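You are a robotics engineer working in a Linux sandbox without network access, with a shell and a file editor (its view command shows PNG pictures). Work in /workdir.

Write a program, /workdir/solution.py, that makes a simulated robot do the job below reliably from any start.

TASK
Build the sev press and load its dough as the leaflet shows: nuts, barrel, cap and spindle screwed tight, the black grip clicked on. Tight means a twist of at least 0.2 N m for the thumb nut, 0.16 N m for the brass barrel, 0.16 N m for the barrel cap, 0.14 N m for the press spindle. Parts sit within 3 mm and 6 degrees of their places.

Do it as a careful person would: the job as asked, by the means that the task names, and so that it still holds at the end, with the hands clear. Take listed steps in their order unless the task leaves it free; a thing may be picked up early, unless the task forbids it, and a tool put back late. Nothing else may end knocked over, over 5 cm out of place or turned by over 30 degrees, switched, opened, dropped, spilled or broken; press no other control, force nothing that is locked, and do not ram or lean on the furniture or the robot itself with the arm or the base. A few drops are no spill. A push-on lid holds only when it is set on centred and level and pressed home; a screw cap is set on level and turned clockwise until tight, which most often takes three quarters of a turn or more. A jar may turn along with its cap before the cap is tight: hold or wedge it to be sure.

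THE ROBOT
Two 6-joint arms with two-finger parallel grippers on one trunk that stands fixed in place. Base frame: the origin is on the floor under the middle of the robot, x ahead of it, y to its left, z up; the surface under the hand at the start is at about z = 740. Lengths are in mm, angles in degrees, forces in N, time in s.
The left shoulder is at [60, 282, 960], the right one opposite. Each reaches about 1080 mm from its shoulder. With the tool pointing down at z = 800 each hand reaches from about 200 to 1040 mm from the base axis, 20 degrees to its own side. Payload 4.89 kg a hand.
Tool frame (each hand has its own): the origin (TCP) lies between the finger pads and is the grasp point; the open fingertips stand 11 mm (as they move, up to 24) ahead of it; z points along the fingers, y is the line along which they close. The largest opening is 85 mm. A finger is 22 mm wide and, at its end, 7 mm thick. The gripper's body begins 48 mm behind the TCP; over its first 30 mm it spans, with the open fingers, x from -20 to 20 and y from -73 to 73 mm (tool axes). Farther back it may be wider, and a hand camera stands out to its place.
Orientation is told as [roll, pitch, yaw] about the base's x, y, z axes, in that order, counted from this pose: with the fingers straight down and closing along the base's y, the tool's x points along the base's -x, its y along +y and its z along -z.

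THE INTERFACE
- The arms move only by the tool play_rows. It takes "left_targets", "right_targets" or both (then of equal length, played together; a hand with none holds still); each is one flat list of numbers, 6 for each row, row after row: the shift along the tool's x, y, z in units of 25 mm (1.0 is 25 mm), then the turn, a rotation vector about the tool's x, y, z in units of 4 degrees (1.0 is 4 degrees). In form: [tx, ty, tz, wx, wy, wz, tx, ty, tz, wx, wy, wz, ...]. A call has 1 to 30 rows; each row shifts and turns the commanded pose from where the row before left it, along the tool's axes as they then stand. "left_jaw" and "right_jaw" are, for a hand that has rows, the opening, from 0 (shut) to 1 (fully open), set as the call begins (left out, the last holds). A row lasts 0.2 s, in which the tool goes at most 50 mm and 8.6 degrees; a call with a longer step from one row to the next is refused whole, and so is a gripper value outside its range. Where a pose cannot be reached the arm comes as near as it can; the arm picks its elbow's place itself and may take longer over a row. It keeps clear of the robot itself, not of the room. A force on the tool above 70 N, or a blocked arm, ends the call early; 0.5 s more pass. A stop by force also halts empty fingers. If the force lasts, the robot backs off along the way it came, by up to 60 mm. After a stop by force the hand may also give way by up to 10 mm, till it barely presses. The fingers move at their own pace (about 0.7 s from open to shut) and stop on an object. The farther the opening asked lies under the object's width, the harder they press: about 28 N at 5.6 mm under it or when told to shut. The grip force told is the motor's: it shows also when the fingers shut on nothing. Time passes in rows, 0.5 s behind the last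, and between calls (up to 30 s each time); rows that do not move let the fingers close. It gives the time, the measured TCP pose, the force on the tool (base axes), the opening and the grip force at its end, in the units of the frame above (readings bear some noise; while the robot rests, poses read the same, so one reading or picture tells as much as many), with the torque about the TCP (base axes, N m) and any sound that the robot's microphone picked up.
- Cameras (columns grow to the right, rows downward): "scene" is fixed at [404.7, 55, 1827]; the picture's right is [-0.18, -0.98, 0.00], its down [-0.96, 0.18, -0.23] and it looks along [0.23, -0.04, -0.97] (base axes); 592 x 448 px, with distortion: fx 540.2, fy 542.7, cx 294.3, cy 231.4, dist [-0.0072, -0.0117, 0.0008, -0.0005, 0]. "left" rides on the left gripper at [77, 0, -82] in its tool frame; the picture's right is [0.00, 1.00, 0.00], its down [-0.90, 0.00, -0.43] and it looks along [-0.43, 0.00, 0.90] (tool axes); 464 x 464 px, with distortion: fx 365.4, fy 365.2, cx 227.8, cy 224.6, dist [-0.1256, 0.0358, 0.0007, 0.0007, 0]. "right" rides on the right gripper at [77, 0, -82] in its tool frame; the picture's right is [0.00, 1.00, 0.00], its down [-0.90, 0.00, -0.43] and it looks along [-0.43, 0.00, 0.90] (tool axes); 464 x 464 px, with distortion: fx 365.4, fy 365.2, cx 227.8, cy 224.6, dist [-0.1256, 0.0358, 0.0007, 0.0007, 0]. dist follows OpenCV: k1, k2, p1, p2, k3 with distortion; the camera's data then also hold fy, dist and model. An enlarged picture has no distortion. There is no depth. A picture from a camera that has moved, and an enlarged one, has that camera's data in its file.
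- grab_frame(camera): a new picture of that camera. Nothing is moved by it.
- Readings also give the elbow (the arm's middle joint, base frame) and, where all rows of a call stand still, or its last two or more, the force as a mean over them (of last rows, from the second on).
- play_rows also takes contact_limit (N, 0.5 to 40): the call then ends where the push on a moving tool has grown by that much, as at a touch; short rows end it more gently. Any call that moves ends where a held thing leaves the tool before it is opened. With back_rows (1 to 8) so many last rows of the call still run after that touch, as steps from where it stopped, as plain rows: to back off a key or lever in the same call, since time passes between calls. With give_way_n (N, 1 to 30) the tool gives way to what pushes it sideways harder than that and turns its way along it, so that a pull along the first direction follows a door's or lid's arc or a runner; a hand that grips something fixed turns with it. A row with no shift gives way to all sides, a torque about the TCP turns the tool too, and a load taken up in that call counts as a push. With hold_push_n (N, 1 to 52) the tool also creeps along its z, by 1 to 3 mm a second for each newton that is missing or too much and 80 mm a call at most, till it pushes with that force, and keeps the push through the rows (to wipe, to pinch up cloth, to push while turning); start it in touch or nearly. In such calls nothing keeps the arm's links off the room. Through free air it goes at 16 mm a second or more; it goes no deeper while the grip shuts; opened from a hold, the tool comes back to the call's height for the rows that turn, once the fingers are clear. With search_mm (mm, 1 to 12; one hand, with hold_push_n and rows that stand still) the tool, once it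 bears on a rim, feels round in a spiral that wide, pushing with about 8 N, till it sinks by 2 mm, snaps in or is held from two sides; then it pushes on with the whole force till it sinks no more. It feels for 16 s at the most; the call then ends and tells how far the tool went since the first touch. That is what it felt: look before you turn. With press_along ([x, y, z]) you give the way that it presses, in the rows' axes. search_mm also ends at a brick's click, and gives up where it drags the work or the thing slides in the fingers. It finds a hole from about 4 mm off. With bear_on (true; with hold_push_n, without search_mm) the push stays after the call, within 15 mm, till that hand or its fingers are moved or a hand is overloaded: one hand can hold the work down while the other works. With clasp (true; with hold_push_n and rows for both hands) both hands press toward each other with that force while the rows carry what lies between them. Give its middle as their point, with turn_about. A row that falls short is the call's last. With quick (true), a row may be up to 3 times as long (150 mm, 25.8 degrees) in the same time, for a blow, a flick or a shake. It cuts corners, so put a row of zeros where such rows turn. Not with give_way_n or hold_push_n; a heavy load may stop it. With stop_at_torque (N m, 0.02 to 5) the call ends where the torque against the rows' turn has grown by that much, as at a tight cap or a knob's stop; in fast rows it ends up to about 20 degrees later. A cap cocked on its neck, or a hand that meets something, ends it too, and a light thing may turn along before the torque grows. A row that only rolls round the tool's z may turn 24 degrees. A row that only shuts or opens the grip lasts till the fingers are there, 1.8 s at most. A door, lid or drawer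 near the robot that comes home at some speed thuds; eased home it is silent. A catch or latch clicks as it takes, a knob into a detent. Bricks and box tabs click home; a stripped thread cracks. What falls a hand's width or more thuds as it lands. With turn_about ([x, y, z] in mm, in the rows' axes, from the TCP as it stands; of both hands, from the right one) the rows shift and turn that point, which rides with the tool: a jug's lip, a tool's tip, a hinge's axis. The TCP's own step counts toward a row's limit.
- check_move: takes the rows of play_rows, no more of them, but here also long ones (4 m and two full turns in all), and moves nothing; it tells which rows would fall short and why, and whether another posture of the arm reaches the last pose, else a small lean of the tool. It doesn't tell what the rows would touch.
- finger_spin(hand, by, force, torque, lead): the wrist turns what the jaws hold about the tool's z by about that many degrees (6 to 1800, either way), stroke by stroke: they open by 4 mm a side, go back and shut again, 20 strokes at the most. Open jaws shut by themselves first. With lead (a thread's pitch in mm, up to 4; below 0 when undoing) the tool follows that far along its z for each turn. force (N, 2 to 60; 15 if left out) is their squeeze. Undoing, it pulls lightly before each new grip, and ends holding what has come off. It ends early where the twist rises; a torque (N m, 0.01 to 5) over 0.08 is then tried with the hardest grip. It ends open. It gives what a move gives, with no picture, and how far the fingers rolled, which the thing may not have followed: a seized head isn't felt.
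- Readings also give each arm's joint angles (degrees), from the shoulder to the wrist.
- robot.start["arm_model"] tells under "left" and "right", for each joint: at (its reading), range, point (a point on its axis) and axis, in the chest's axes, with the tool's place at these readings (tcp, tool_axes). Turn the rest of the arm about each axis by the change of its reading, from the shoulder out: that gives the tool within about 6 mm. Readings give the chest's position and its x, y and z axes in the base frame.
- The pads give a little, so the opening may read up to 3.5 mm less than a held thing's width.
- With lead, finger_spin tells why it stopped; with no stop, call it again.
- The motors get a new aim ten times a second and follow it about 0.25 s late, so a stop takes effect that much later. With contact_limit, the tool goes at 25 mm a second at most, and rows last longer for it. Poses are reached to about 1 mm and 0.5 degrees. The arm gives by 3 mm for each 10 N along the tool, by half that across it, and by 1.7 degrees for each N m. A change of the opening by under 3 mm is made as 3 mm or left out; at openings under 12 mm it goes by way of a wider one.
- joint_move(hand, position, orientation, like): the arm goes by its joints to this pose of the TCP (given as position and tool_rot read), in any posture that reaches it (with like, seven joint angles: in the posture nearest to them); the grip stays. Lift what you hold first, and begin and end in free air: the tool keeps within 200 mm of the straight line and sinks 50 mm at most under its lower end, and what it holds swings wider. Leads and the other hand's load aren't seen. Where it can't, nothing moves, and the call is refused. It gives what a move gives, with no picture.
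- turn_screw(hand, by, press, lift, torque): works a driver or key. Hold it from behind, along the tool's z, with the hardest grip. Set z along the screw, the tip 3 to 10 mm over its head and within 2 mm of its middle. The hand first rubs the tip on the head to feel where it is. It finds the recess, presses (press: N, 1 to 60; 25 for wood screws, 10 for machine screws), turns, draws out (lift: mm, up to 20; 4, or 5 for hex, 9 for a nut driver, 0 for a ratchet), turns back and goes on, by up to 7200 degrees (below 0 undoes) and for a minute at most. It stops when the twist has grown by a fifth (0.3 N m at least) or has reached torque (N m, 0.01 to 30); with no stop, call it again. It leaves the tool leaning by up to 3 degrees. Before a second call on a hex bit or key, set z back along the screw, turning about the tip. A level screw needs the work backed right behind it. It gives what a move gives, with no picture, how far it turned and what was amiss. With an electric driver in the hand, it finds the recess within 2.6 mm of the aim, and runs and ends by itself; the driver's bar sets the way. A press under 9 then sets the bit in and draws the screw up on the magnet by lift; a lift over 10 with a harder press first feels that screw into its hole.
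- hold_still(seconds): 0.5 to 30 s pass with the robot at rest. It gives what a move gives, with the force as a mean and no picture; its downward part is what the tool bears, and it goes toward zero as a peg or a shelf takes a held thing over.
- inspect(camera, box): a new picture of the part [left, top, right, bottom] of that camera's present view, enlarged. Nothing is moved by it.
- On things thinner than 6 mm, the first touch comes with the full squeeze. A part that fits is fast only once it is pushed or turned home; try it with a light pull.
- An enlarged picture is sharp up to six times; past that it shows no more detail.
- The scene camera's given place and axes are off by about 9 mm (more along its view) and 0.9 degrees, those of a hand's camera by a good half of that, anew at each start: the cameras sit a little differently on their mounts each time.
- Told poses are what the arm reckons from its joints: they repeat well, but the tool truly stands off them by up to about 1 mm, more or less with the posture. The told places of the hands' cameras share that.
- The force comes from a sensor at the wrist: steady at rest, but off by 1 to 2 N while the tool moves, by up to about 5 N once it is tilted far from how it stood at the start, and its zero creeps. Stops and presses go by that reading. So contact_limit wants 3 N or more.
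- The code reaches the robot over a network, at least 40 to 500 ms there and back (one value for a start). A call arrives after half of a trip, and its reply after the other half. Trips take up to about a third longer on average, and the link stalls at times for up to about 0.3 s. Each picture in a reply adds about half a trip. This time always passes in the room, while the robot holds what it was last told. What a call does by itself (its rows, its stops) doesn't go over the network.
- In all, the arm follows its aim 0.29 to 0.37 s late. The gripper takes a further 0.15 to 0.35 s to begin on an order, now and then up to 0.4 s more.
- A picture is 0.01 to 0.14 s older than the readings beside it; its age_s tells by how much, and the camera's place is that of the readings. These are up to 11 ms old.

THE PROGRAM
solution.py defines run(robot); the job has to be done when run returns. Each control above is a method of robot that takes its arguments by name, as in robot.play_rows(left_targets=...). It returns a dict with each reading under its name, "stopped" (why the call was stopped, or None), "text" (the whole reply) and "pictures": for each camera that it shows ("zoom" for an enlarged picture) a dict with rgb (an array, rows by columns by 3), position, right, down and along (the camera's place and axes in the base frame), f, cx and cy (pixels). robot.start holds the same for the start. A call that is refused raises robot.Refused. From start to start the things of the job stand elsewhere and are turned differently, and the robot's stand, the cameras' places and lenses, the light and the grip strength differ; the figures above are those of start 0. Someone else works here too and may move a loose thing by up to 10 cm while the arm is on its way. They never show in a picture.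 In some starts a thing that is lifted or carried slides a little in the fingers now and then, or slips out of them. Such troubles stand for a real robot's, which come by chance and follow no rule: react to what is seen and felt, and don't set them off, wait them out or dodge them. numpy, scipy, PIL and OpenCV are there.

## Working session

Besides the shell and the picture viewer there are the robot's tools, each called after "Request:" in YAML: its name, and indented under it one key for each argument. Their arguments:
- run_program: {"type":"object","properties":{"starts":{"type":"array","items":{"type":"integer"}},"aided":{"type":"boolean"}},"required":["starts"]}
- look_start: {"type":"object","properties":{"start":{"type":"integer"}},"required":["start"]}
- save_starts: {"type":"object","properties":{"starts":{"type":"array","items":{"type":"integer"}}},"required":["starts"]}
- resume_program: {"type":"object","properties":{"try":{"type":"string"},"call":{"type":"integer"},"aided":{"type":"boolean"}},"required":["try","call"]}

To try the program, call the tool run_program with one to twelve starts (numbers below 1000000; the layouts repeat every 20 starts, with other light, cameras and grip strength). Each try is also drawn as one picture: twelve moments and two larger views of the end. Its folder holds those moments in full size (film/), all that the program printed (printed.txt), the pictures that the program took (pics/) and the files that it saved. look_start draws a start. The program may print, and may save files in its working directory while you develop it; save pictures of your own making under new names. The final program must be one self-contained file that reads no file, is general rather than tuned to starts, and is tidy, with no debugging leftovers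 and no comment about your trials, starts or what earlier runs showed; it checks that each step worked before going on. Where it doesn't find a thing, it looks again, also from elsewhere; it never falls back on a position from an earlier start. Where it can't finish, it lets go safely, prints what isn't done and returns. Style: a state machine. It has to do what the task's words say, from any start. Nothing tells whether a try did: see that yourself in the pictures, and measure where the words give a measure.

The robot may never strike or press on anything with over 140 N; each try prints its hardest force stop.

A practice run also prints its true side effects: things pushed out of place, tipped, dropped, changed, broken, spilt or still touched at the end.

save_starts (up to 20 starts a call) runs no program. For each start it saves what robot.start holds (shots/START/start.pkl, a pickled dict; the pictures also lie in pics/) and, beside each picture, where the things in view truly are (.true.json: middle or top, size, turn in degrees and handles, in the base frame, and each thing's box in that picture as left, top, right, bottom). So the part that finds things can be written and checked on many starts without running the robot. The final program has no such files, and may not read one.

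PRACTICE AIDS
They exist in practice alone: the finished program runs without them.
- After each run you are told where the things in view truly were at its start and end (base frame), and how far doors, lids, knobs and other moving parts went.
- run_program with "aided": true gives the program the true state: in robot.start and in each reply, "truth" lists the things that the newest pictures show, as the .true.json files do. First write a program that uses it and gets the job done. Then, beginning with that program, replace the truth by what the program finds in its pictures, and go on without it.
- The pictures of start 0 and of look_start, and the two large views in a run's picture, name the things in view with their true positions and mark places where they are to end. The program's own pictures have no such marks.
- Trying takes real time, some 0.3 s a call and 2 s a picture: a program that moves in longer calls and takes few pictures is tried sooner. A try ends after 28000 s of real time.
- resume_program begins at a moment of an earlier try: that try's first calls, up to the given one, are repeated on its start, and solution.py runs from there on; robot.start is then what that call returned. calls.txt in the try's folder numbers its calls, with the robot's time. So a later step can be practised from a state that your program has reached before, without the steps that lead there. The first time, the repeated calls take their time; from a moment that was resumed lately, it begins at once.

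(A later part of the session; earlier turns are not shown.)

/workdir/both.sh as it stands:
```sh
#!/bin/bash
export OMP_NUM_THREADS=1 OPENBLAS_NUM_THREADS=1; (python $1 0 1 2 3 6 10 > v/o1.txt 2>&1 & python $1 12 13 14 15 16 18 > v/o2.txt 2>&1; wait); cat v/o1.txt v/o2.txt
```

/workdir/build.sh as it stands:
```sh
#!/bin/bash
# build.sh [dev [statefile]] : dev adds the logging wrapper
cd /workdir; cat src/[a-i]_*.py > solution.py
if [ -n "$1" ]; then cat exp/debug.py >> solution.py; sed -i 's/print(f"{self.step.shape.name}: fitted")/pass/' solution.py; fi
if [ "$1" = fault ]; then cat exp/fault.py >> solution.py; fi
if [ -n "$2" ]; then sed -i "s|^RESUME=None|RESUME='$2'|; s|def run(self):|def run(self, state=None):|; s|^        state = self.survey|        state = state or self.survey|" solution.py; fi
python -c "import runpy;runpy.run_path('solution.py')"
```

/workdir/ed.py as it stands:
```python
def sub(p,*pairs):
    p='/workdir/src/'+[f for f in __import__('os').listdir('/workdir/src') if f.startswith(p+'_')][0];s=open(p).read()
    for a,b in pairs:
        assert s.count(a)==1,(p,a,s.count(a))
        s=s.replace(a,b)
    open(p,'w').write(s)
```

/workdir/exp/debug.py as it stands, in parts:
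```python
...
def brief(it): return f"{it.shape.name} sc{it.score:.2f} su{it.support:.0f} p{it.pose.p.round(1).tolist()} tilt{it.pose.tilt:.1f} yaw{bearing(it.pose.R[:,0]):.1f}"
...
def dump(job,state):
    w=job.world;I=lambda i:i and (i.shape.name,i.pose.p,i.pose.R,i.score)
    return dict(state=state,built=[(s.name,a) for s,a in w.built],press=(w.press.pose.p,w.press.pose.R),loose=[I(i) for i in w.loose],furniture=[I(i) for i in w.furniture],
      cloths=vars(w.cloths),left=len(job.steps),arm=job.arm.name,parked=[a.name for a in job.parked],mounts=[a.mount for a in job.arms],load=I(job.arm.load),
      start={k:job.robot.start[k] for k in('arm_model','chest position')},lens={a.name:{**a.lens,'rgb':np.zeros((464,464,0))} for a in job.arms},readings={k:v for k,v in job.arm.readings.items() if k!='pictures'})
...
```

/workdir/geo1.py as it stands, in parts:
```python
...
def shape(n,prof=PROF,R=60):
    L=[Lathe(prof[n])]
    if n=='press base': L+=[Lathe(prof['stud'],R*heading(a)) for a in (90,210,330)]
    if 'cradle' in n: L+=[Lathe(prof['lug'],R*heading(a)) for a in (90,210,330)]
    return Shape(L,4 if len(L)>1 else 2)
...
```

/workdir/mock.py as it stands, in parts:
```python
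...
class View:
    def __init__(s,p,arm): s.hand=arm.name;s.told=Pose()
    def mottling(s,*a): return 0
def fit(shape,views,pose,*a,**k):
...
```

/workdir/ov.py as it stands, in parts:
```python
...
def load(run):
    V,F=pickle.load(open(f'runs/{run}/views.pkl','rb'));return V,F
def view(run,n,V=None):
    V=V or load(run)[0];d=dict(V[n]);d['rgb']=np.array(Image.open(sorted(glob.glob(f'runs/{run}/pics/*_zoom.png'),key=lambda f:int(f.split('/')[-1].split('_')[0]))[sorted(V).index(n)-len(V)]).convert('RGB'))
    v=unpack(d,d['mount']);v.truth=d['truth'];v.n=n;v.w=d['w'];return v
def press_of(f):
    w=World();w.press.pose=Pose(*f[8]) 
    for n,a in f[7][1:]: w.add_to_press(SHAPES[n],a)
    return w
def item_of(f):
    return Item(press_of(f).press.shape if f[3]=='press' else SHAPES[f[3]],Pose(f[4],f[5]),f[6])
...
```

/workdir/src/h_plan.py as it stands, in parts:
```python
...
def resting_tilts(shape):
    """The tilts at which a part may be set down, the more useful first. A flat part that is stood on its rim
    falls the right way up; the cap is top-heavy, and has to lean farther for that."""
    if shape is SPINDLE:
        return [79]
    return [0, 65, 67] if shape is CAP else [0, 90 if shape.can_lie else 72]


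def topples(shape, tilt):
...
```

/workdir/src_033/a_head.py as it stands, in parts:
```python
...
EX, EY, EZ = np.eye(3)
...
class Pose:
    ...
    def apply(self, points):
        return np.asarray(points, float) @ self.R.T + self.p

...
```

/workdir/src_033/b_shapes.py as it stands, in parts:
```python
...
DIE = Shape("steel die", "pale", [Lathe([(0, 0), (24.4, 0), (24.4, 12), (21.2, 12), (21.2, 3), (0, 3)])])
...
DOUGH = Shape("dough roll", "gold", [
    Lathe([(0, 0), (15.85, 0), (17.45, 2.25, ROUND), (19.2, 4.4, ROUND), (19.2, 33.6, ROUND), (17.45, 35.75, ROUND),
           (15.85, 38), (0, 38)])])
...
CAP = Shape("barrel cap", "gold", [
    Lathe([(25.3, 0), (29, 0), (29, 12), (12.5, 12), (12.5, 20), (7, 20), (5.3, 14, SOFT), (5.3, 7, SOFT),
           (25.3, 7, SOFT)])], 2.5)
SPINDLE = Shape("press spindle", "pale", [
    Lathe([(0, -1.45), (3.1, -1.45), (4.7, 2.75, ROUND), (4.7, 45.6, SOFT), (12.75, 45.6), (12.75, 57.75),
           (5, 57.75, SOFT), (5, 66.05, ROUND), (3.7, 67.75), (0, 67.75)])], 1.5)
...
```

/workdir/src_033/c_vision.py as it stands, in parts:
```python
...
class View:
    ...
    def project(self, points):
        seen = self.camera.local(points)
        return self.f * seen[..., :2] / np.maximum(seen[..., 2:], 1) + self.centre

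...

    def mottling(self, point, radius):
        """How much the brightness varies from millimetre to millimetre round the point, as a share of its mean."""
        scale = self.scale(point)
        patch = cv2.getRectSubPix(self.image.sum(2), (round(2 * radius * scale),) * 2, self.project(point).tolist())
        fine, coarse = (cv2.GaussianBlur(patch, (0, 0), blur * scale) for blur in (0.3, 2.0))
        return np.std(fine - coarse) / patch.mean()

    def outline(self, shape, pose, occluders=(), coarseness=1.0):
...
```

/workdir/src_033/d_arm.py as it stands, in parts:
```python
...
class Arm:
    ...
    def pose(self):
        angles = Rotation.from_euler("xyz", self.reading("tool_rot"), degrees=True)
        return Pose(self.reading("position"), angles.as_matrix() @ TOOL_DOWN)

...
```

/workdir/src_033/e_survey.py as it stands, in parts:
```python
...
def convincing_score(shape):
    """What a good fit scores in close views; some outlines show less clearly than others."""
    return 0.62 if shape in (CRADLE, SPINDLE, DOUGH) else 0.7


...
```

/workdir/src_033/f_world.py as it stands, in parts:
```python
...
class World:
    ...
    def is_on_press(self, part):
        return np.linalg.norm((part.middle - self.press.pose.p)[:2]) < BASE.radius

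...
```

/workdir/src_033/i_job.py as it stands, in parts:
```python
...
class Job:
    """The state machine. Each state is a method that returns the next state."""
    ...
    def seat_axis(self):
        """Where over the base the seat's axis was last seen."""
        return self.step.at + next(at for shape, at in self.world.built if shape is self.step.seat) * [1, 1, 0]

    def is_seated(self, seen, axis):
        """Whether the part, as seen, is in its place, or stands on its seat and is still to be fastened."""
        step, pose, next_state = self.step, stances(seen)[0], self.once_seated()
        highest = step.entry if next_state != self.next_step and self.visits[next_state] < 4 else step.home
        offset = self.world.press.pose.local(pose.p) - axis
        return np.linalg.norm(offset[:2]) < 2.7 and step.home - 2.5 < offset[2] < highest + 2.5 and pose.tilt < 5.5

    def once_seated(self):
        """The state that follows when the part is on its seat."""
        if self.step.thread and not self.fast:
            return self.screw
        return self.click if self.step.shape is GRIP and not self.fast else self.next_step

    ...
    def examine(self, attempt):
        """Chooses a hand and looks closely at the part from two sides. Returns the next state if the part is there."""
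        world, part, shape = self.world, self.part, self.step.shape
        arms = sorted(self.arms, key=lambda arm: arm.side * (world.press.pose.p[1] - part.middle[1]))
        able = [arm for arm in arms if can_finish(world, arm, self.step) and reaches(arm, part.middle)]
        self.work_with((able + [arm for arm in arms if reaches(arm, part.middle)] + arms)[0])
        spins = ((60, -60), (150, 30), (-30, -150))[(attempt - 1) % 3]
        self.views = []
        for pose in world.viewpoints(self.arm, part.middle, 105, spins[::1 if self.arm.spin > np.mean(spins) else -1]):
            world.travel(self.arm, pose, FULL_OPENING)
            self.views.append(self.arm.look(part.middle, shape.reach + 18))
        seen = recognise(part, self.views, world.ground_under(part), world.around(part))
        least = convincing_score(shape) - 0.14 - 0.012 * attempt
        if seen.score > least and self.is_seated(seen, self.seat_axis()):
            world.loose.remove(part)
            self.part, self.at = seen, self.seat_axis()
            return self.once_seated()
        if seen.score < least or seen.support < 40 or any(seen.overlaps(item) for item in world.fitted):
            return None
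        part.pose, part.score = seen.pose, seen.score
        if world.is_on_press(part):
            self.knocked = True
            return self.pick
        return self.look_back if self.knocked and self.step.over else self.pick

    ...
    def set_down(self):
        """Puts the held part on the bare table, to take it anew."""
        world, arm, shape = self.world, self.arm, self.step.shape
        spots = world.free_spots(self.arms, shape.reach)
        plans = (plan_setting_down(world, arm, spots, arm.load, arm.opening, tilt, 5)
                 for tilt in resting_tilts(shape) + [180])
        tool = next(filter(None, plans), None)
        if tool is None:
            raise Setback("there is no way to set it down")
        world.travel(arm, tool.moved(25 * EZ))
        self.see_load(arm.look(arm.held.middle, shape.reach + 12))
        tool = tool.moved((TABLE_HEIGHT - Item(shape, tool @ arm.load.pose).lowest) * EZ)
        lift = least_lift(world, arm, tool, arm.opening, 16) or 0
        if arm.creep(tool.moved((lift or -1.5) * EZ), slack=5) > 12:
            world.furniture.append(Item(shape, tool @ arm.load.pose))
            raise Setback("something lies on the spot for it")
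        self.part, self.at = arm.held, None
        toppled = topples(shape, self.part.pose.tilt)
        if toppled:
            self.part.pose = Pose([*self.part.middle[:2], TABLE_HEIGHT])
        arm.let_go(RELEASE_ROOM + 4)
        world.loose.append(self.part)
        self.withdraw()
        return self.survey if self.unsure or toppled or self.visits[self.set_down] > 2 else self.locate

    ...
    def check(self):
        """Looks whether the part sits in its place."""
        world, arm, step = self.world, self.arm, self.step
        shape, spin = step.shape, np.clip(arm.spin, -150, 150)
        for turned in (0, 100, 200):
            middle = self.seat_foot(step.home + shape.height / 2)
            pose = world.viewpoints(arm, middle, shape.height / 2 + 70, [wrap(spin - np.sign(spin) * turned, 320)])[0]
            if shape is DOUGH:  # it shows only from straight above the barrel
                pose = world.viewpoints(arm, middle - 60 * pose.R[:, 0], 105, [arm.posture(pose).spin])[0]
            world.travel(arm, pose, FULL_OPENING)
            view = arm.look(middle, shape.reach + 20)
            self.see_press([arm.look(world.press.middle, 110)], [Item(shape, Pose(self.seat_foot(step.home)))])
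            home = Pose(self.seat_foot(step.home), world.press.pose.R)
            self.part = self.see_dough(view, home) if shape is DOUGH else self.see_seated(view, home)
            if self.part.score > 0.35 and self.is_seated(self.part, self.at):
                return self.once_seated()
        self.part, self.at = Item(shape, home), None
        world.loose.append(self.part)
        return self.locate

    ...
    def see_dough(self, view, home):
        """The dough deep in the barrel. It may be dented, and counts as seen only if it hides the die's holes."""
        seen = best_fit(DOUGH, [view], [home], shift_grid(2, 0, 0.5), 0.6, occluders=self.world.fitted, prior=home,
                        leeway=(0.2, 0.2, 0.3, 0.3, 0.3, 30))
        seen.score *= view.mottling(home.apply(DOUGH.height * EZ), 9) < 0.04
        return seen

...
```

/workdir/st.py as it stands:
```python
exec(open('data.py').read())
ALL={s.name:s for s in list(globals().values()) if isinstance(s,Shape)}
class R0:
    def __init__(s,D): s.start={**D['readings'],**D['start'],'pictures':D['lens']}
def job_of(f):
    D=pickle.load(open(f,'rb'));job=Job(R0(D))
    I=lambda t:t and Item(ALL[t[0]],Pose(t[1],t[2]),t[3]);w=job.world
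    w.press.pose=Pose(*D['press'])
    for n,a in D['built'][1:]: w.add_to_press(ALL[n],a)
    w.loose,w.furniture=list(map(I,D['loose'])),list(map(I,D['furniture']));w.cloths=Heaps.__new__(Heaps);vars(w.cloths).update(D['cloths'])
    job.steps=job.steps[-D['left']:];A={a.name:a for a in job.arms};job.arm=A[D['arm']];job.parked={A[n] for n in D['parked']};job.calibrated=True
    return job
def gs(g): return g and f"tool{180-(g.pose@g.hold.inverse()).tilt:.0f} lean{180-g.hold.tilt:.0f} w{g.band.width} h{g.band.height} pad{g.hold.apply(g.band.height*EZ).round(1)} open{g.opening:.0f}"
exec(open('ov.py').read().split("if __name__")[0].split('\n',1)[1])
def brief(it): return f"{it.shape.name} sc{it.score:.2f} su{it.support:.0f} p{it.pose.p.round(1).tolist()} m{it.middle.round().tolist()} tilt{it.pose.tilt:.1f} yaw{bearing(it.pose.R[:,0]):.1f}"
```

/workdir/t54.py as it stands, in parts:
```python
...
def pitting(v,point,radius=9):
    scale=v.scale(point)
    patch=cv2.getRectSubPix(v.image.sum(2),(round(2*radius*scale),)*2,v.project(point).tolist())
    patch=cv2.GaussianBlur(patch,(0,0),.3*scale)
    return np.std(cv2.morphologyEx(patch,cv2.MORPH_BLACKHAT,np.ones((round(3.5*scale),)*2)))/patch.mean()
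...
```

```bash
cd /workdir; python - <<'E'
from ed import sub
sub('c',('''    def mottling(self, point, radius):
        """How much the brightness varies from millimetre to millimetre round the point, as a share of its mean."""
        scale = self.scale(point)
        patch = cv2.getRectSubPix(self.image.sum(2), (round(2 * radius * scale),) * 2, self.project(point).tolist())
        fine, coarse = (cv2.GaussianBlur(patch, (0, 0), blur * scale) for blur in (0.3, 2.0))
        return np.std(fine - coarse) / patch.mean()
''','''    def pitting(self, point):
        """How strongly small dark spots, such as the die's holes, stand out round the point."""
        scale = self.scale(point)
        patch = cv2.getRectSubPix(self.image.sum(2), (round(18 * scale),) * 2, self.project(point).tolist())
        patch = cv2.GaussianBlur(patch, (0, 0), 0.3 * scale)
        spots = cv2.morphologyEx(patch, cv2.MORPH_BLACKHAT, np.ones((round(3.5 * scale),) * 2))
        return spots.std() / patch.mean()
'''))
sub('h',('''    """The tilts at which a part may be set down, the more useful first. A flat part that is stood on its rim
    falls the right way up; the cap is top-heavy, and has to lean farther for that."""
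    if shape is SPINDLE:
        return [79]
    return [0, 65, 67] if shape is CAP else [0, 90 if shape.can_lie else 72]
''','''    """The tilts at which a part may be set down, the more useful first. A flat part that is stood on its rim
    falls the right way up; the cap is top-heavy, and has to lean farther for that. A part that stays upside
    down at least gets to where there is room to turn it."""
    if shape is SPINDLE:
        return [79, 180]
    return [0, 65, 67, 180] if shape is CAP else [0, 90 if shape.can_lie else 72, 180]
'''))
sub('i',('for tilt in resting_tilts(shape) + [180])','for tilt in resting_tilts(shape))'),
('seen.score *= view.mottling(home.apply(DOUGH.height * EZ), 9) < 0.04','seen.score *= view.pitting(home.apply(DOUGH.height * EZ)) < 0.04'),
('''    def once_seated(self):''','''    def is_empty_seat(self, seen, views):
        """Whether a find is only the cradle's seat, which has the die's outline but not its holes."""
        return (seen.shape is DIE and self.world.is_on_press(seen)
                and all(view.pitting(seen.pose.p) < 0.08 for view in views))

    def once_seated(self):'''),
('''        least = convincing_score(shape) - 0.14 - 0.012 * attempt
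        if seen.score > least and self.is_seated(seen, self.seat_axis()):
''','''        if seen.score < convincing_score(shape) - 0.14 - 0.012 * attempt or self.is_empty_seat(seen, self.views):
            return None
        if self.is_seated(seen, self.seat_axis()):
'''),
('if seen.score < least or seen.support < 40 or any','if seen.support < 40 or any'),
('''            if self.part.score > 0.35 and self.is_seated(self.part, self.at):
''','''            shows = self.part.score > 0.35 and not self.is_empty_seat(self.part, [view])
            if shows and self.is_seated(self.part, self.at):
'''))
E
sed -i 's/    def mottling(s,\*a): return 0/    def pitting(s,*a): return .15*(job.step.shape is DIE)/' mock.py; awk 'length>120{print FILENAME": "FNR}' src/*.py; grep -n mottling src/* dev.py exp/debug.py exp/fault.py
cat > t55.py <<'E'
exec(open('st.py').read())
exec(open('fin.py').read().split('\n',1)[1]) if 0 else 0
for run,who in (('033_start196','examine'),('033_start190','examine'),('033_start183','examine'),('033_start187','examine'),('033_start187','see_seated'),('033_start173','see_seated')):
    V,F=load(run)
    for f in F:
        if f[3]=='steel die' and f[0]==who:
            j=Job.__new__(Job);j.world=press_of(f);it=item_of(f);vs=[view(run,n,V) for n in f[2]]
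            print(run,brief(it),j.is_empty_seat(it,vs),[round(float(v.pitting(it.pose.p)),3) for v in vs])
E
OMP_NUM_THREADS=1 python t55.py; ./both.sh "mock.py -i" | grep -c "is built"; grep -i "not done\|Traceback" v/o1.txt v/o2.txt
```

```text
033_start196 steel die sc0.75 su0 p[634.5, -45.6, 748.5] m[634.0, -46.0, 754.0] tilt0.3 yaw0.0 False [0.165, 0.135]
033_start196 steel die sc0.58 su0 p[699.5, 128.0, 812.1] m[700.0, 128.0, 806.0] tilt171.6 yaw-179.1 True [0.01, 0.041]
033_start196 steel die sc0.62 su0 p[702.7, 127.7, 812.9] m[702.0, 127.0, 807.0] tilt172.5 yaw179.8 True [0.045, 0.024]
033_start196 steel die sc0.75 su0 p[634.5, -45.6, 748.7] m[635.0, -46.0, 755.0] tilt0.1 yaw0.0 False [0.157, 0.13]
033_start190 steel die sc0.83 su0 p[604.7, -98.3, 748.9] m[605.0, -98.0, 755.0] tilt0.3 yaw0.0 False [0.164, 0.139]
033_start190 steel die sc0.70 su0 p[750.9, 94.4, 805.6] m[751.0, 94.0, 800.0] tilt179.6 yaw180.0 True [0.013, 0.02]
033_start190 steel die sc0.37 su0 p[803.4, -33.0, 757.5] m[803.0, -36.0, 752.0] tilt154.0 yaw56.2 False [0.002, 0.002]
033_start190 steel die sc0.64 su0 p[604.4, 18.5, 750.3] m[604.0, 19.0, 744.0] tilt174.4 yaw179.7 False [0.141, 0.149]
033_start190 steel die sc0.77 su0 p[551.3, 70.2, 739.9] m[551.0, 70.0, 746.0] tilt0.3 yaw-0.0 False [0.139, 0.16]
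033_start183 steel die sc0.68 su0 p[542.9, -26.9, 748.0] m[541.0, -27.0, 754.0] tilt20.3 yaw132.3 False [0.14, 0.131]
033_start183 steel die sc0.62 su0 p[688.9, 155.7, 801.9] m[689.0, 156.0, 808.0] tilt0.6 yaw-0.0 False [0.13, 0.151]
033_start187 steel die sc0.77 su0 p[535.9, -94.6, 749.1] m[536.0, -95.0, 755.0] tilt0.3 yaw0.0 False [0.154, 0.132]
033_start187 steel die sc0.77 su0 p[622.5, 70.9, 807.3] m[622.0, 71.0, 813.0] tilt0.4 yaw-0.0 False [0.131, 0.153]
033_start187 steel die sc0.65 su0 p[634.2, 90.6, 802.1] m[634.0, 91.0, 808.0] tilt0.1 yaw21.1 False [0.143]
033_start187 steel die sc0.61 su0 p[633.6, 90.0, 801.8] m[634.0, 90.0, 808.0] tilt0.8 yaw21.3 False [0.127]
033_start173 steel die sc0.64 su0 p[676.3, 0.8, 802.7] m[676.0, 1.0, 809.0] tilt0.1 yaw26.1 False [0.116]
12
```

```bash
cd /workdir; python - <<'E'
import pickle
for run,a,b in(('033_start187',512,519),('033_start190',560,568)):
    D=pickle.load(open(f'runs/{run}/state{a}.pkl','rb'));D.update(state='survey',load=None,parked=[])
    pickle.dump(D,open(f'v/state{b}.pkl','wb'))
E
./build.sh dev /workdir/v/state519.pkl; sed -n 517,521p runs/033_start187/calls.txt
```

```text
517 889.0 s play_rows
518 889.8 s play_rows
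519 891.5 s play_rows
520 894.6 s play_rows
521 896.8 s play_rows
```

Request:
resume_program:
  try: "033_start187"
  call: 519
  aided: true

```text
start 187: the program ran to its end; ended at 1404 s after 284 calls; force stops 0; side effects: none; picture: runs/034_start187/film.png
truly, at the start (base frame, mm): press base middle [633.0, 91.0, 774.0], turned -98.0 degrees; catch dish middle [674.0, 295.0, 761.0], turned -153.0 degrees; leg sleeve middle [499.0, 402.0, 770.0], turned 102.0 degrees; leg sleeve middle [582.0, 307.0, 770.0], turned 48.0 degrees; leg sleeve middle [587.0, 345.0, 770.0], turned -90.0 degrees; three-armed cradle middle [682.0, 445.0, 761.0], turned 21.0 degrees; steel die middle [535.0, -95.0, 755.0], turned -90.0 degrees; dough roll middle [644.0, -167.0, 768.0], turned -106.0 degrees; white piston middle [625.0, -95.0, 760.0], turned -90.0 degrees; thumb nut middle [528.0, 235.0, 756.0], turned -90.0 degrees; thumb nut middle [528.0, 295.0, 756.0], turned -90.0 degrees; thumb nut middle [527.0, 355.0, 756.0], turned -90.0 degrees; brass barrel middle [745.0, -190.0, 782.0], turned 23.0 degrees; barrel cap middle [563.0, -175.0, 759.0], turned 98.0 degrees; press spindle middle [722.0, -58.0, 760.0], turned 167.0 degrees; black hand grip middle [376.0, -217.0, 753.0], turned 53.0 degrees
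truly, at the end (base frame, mm): press base middle [633.0, 90.0, 774.0], turned -99.0 degrees; catch dish middle [632.0, 90.0, 764.0], turned -169.0 degrees; leg sleeve middle [692.0, 81.0, 773.0], turned 46.0 degrees; leg sleeve middle [611.0, 146.0, 773.0], turned 72.0 degrees; leg sleeve middle [596.0, 44.0, 773.0], turned -139.0 degrees; three-armed cradle middle [628.0, 104.0, 801.0], turned 21.0 degrees; thumb nut middle [611.0, 146.0, 809.0], turned -115.0 degrees; thumb nut middle [692.0, 81.0, 809.0], turned -118.0 degrees; thumb nut middle [595.0, 43.0, 809.0], turned 174.0 degrees; brass barrel middle [633.0, 90.0, 835.0], turned 98.0 degrees; barrel cap middle [633.0, 90.0, 871.0], turned 126.0 degrees; black hand grip middle [633.0, 90.0, 937.0], turned 67.0 degrees; yellow t-shirt middle [583.0, -541.0, 772.0], its own corners (two of the hem, then the upper outer ends) [[504.0, -545.0, 741.0], [576.0, -537.0, 741.0], [632.0, -639.0, 741.0], [528.0, -464.0, 741.0]], the middle of its top edge [667.0, -564.0, 745.0], 21% lying open; blue napkin middle [592.0, 668.0, 765.0], its own corners [[550.0, 676.0, 741.0], [588.0, 778.0, 741.0], [542.0, 687.0, 789.0], [657.0, 544.0, 743.0]], 21% lying open; leg board middle [632.0, 340.0, 748.0], turned -90.0 degrees
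press spindle: it is not where it was seen
The press is built and loaded.
time 1404.0 calls 803
```

```bash
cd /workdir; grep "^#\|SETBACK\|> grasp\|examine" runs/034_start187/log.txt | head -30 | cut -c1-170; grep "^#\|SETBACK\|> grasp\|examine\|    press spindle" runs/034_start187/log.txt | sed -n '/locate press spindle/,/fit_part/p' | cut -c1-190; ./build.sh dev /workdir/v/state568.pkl
```

```text
# survey brass barrel call519 t0
# locate brass barrel call545 t912.0
  > examine.recognise v[548, 550] brass barrel sc0.65 su157 p[683.1, -37.0, 780.0] tilt104.6 yaw170.8 TRUE [714.0, -34.0, 772.0] tilt104 z[727.0, 817.0]
# pick brass barrel call550 t947.8
  > grasp None
  > grasp None
  > grasp tool5 lean100 Band(width=49.4, height=34, depth=10) pad[ 0.   0.  10.9] open63
# set_down brass barrel call555 t964.5
# locate brass barrel call560 t975.3
  > examine.recognise v[563, 565] brass barrel sc0.72 su192 p[419.5, 71.9, 772.9] tilt98.9 yaw-103.4 TRUE [420.0, 104.0, 769.0] tilt99 z[727.0, 811.0]
# pick brass barrel call565 t984.6
  > grasp None
  > grasp tool49 lean50 Band(width=49.4, height=48, depth=10) pad[ 0.   0.  10.9] open63
# set_down brass barrel call571 t999.8
# locate brass barrel call576 t1008.0
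  > examine.recognise v[578, 580] brass barrel sc0.84 su266 p[419.9, 101.8, 739.1] tilt0.1 yaw-90.4 TRUE [420.0, 101.0, 773.0] tilt0 z[740.0, 805.0]
# pick brass barrel call580 t1012.7
  > grasp tool0 lean0 Band(width=49.4, height=48, depth=10) pad[ 0.   0.  10.9] open63
# fit_part brass barrel call585 t1022.0
# start_thread brass barrel call591 t1030.4
# screw brass barrel call594 t1037.2
# check brass barrel call608 t1065.5
# next_step brass barrel call611 t1067.1
# locate dough roll call611 t1067.1
  > examine.recognise v[614, 616] dough roll sc0.83 su153 p[644.6, -166.9, 788.9] tilt179.8 yaw-180.0 TRUE [644.0, -167.0, 768.0] tilt0 z[749.0, 787.0]
# pick dough roll call616 t1076.2
  > grasp tool0 lean0 Band(width=38, height=30, depth=6) pad[ 0.   0.  16.7] open52
# fit_part dough roll call626 t1089.0
# check dough roll call636 t1102.8
# next_step dough roll call639 t1104.5
# locate press spindle call693 t1191.6
  > examine.recognise v[695, 697] press spindle sc0.33 su3 p[711.6, -17.3, 749.1] tilt84.4 yaw50.7 TRUE [725.0, 0.0, 750.0] tilt80 z[729.0, 772.0]
  SETBACK it is not where it was seen
# recover press spindle call697 t1196.5
# survey press spindle call699 t1203.1
    press spindle sc0.41 su190 p[705.0, -25.5, 742.7] tilt79.0 yaw23.0 
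# search_press press spindle call724 t1222.6
  > examine.recognise v[727, 729] press spindle sc0.28 su14 p[630.0, 120.4, 781.1] tilt114.5 yaw94.9
# locate press spindle call729 t1259.9
  > examine.recognise v[731, 733] press spindle sc0.73 su158 p[704.6, -25.4, 744.4] tilt79.8 yaw33.3 TRUE [725.0, 0.0, 750.0] tilt80 z[729.0, 772.0]
# pick press spindle call733 t1271.0
  > grasp tool20 lean60 Band(width=10, height=32, depth=5) pad[-6.5  0.  22.4] open24
# fit_part press spindle call738 t1282.9
```

Request:
resume_program:
  try: "033_start190"
  call: 568
  aided: true

```text
start 190: the program ran to its end; ended at 1749 s after 201 calls; force stops 0; side effects: none; picture: runs/035_start190/film.png
truly, at the start (base frame, mm): press base middle [750.0, 98.0, 774.0], turned -87.0 degrees; catch dish middle [815.0, 260.0, 761.0], turned -90.0 degrees; leg sleeve middle [676.0, 255.0, 770.0], turned 160.0 degrees; leg sleeve middle [750.0, 267.0, 770.0], turned 38.0 degrees; leg sleeve middle [678.0, 301.0, 770.0], turned 94.0 degrees; three-armed cradle middle [824.0, 412.0, 761.0], turned -128.0 degrees; steel die middle [604.0, -97.0, 755.0], turned -38.0 degrees; dough roll middle [909.0, -182.0, 759.0], turned -88.0 degrees; white piston middle [803.0, -37.0, 756.0], turned 17.0 degrees; thumb nut middle [625.0, 240.0, 756.0], turned -90.0 degrees; thumb nut middle [625.0, 300.0, 756.0], turned -90.0 degrees; thumb nut middle [625.0, 342.0, 756.0], turned -21.0 degrees; brass barrel middle [676.0, -263.0, 782.0], turned 87.0 degrees; barrel cap middle [640.0, -185.0, 759.0], turned -90.0 degrees; press spindle middle [767.0, -96.0, 760.0], turned 36.0 degrees; black hand grip middle [561.0, -223.0, 753.0], turned 88.0 degrees
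truly, at the end (base frame, mm): press base middle [750.0, 97.0, 774.0], turned -86.0 degrees; catch dish middle [751.0, 97.0, 764.0], turned -77.0 degrees; leg sleeve middle [811.0, 100.0, 773.0], turned 137.0 degrees; leg sleeve middle [724.0, 44.0, 773.0], turned 14.0 degrees; leg sleeve middle [717.0, 146.0, 773.0], turned 117.0 degrees; three-armed cradle middle [744.0, 82.0, 801.0], turned 154.0 degrees; thumb nut middle [724.0, 43.0, 809.0], turned -100.0 degrees; thumb nut middle [810.0, 101.0, 809.0], turned -116.0 degrees; thumb nut middle [717.0, 147.0, 809.0], turned -45.0 degrees; brass barrel middle [751.0, 96.0, 835.0], turned 108.0 degrees; barrel cap middle [751.0, 96.0, 871.0], turned 177.0 degrees; black hand grip middle [751.0, 96.0, 937.0], turned 109.0 degrees; yellow t-shirt middle [683.0, -541.0, 772.0], its own corners (two of the hem, then the upper outer ends) [[604.0, -545.0, 741.0], [676.0, -537.0, 741.0], [732.0, -639.0, 741.0], [628.0, -464.0, 741.0]], the middle of its top edge [767.0, -564.0, 745.0], 21% lying open; blue napkin middle [692.0, 668.0, 765.0], its own corners [[650.0, 676.0, 741.0], [688.0, 778.0, 741.0], [642.0, 687.0, 789.0], [757.0, 544.0, 743.0]], 21% lying open
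The press is built and loaded.
time 1748.3 calls 769
```

```bash
cd /workdir; ls runs | tail -3; grep "^#\|SETBACK\|> grasp" runs/035_start190/log.txt | head -24 | cut -c1-130; ./build.sh; cp solution.py final_036.py; rm -rf src_036; cp -r src src_036; md5sum solution.py; wc -l solution.py; awk 'length>120' solution.py | wc -l; grep -n "open(\|pickle\|truth\|RESUME\|import " solution.py; python -m pyflakes solution.py 2>&1 | head; ./both.sh "mock.py" | grep -c "is built"
```

```text
033_start196
034_start187
035_start190
# survey barrel cap call568 t0
# locate barrel cap call594 t1287.5
# pick barrel cap call599 t1328.4
  > grasp None
  > grasp None
  > grasp None
  > grasp None
  > grasp tool39 lean150 Band(width=58, height=7, depth=5) pad[ 0.   0.  14.2] open72
# set_down barrel cap call604 t1354.1
# locate barrel cap call609 t1365.7
# pick barrel cap call614 t1376.5
  > grasp None
  > grasp None
  > grasp tool45 lean135 Band(width=58, height=7, depth=5) pad[ 4.   0.  14.2] open72
# set_down barrel cap call619 t1394.5
# survey barrel cap call624 t1407.3
# locate barrel cap call649 t1441.1
# pick barrel cap call654 t1482.5
  > grasp tool0 lean0 Band(width=58, height=7, depth=5) pad[ 0.   0.  14.2] open72
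# fit_part barrel cap call660 t1495.3
# start_thread barrel cap call667 t1508.7
# screw barrel cap call670 t1517.2
# check barrel cap call680 t1546.2
# next_step barrel cap call683 t1548.2
191889ac5de83a22a85a432c539b168b  solution.py
2099 solution.py
0
2:import collections
3:import contextlib
4:import copy
5:import functools
6:import itertools
7:import math
9:import cv2
10:import numpy as np
11:from numpy.lib.stride_tricks import sliding_window_view
12:from scipy.spatial.transform import Rotation
python3.13: No module named pyflakes
12
```

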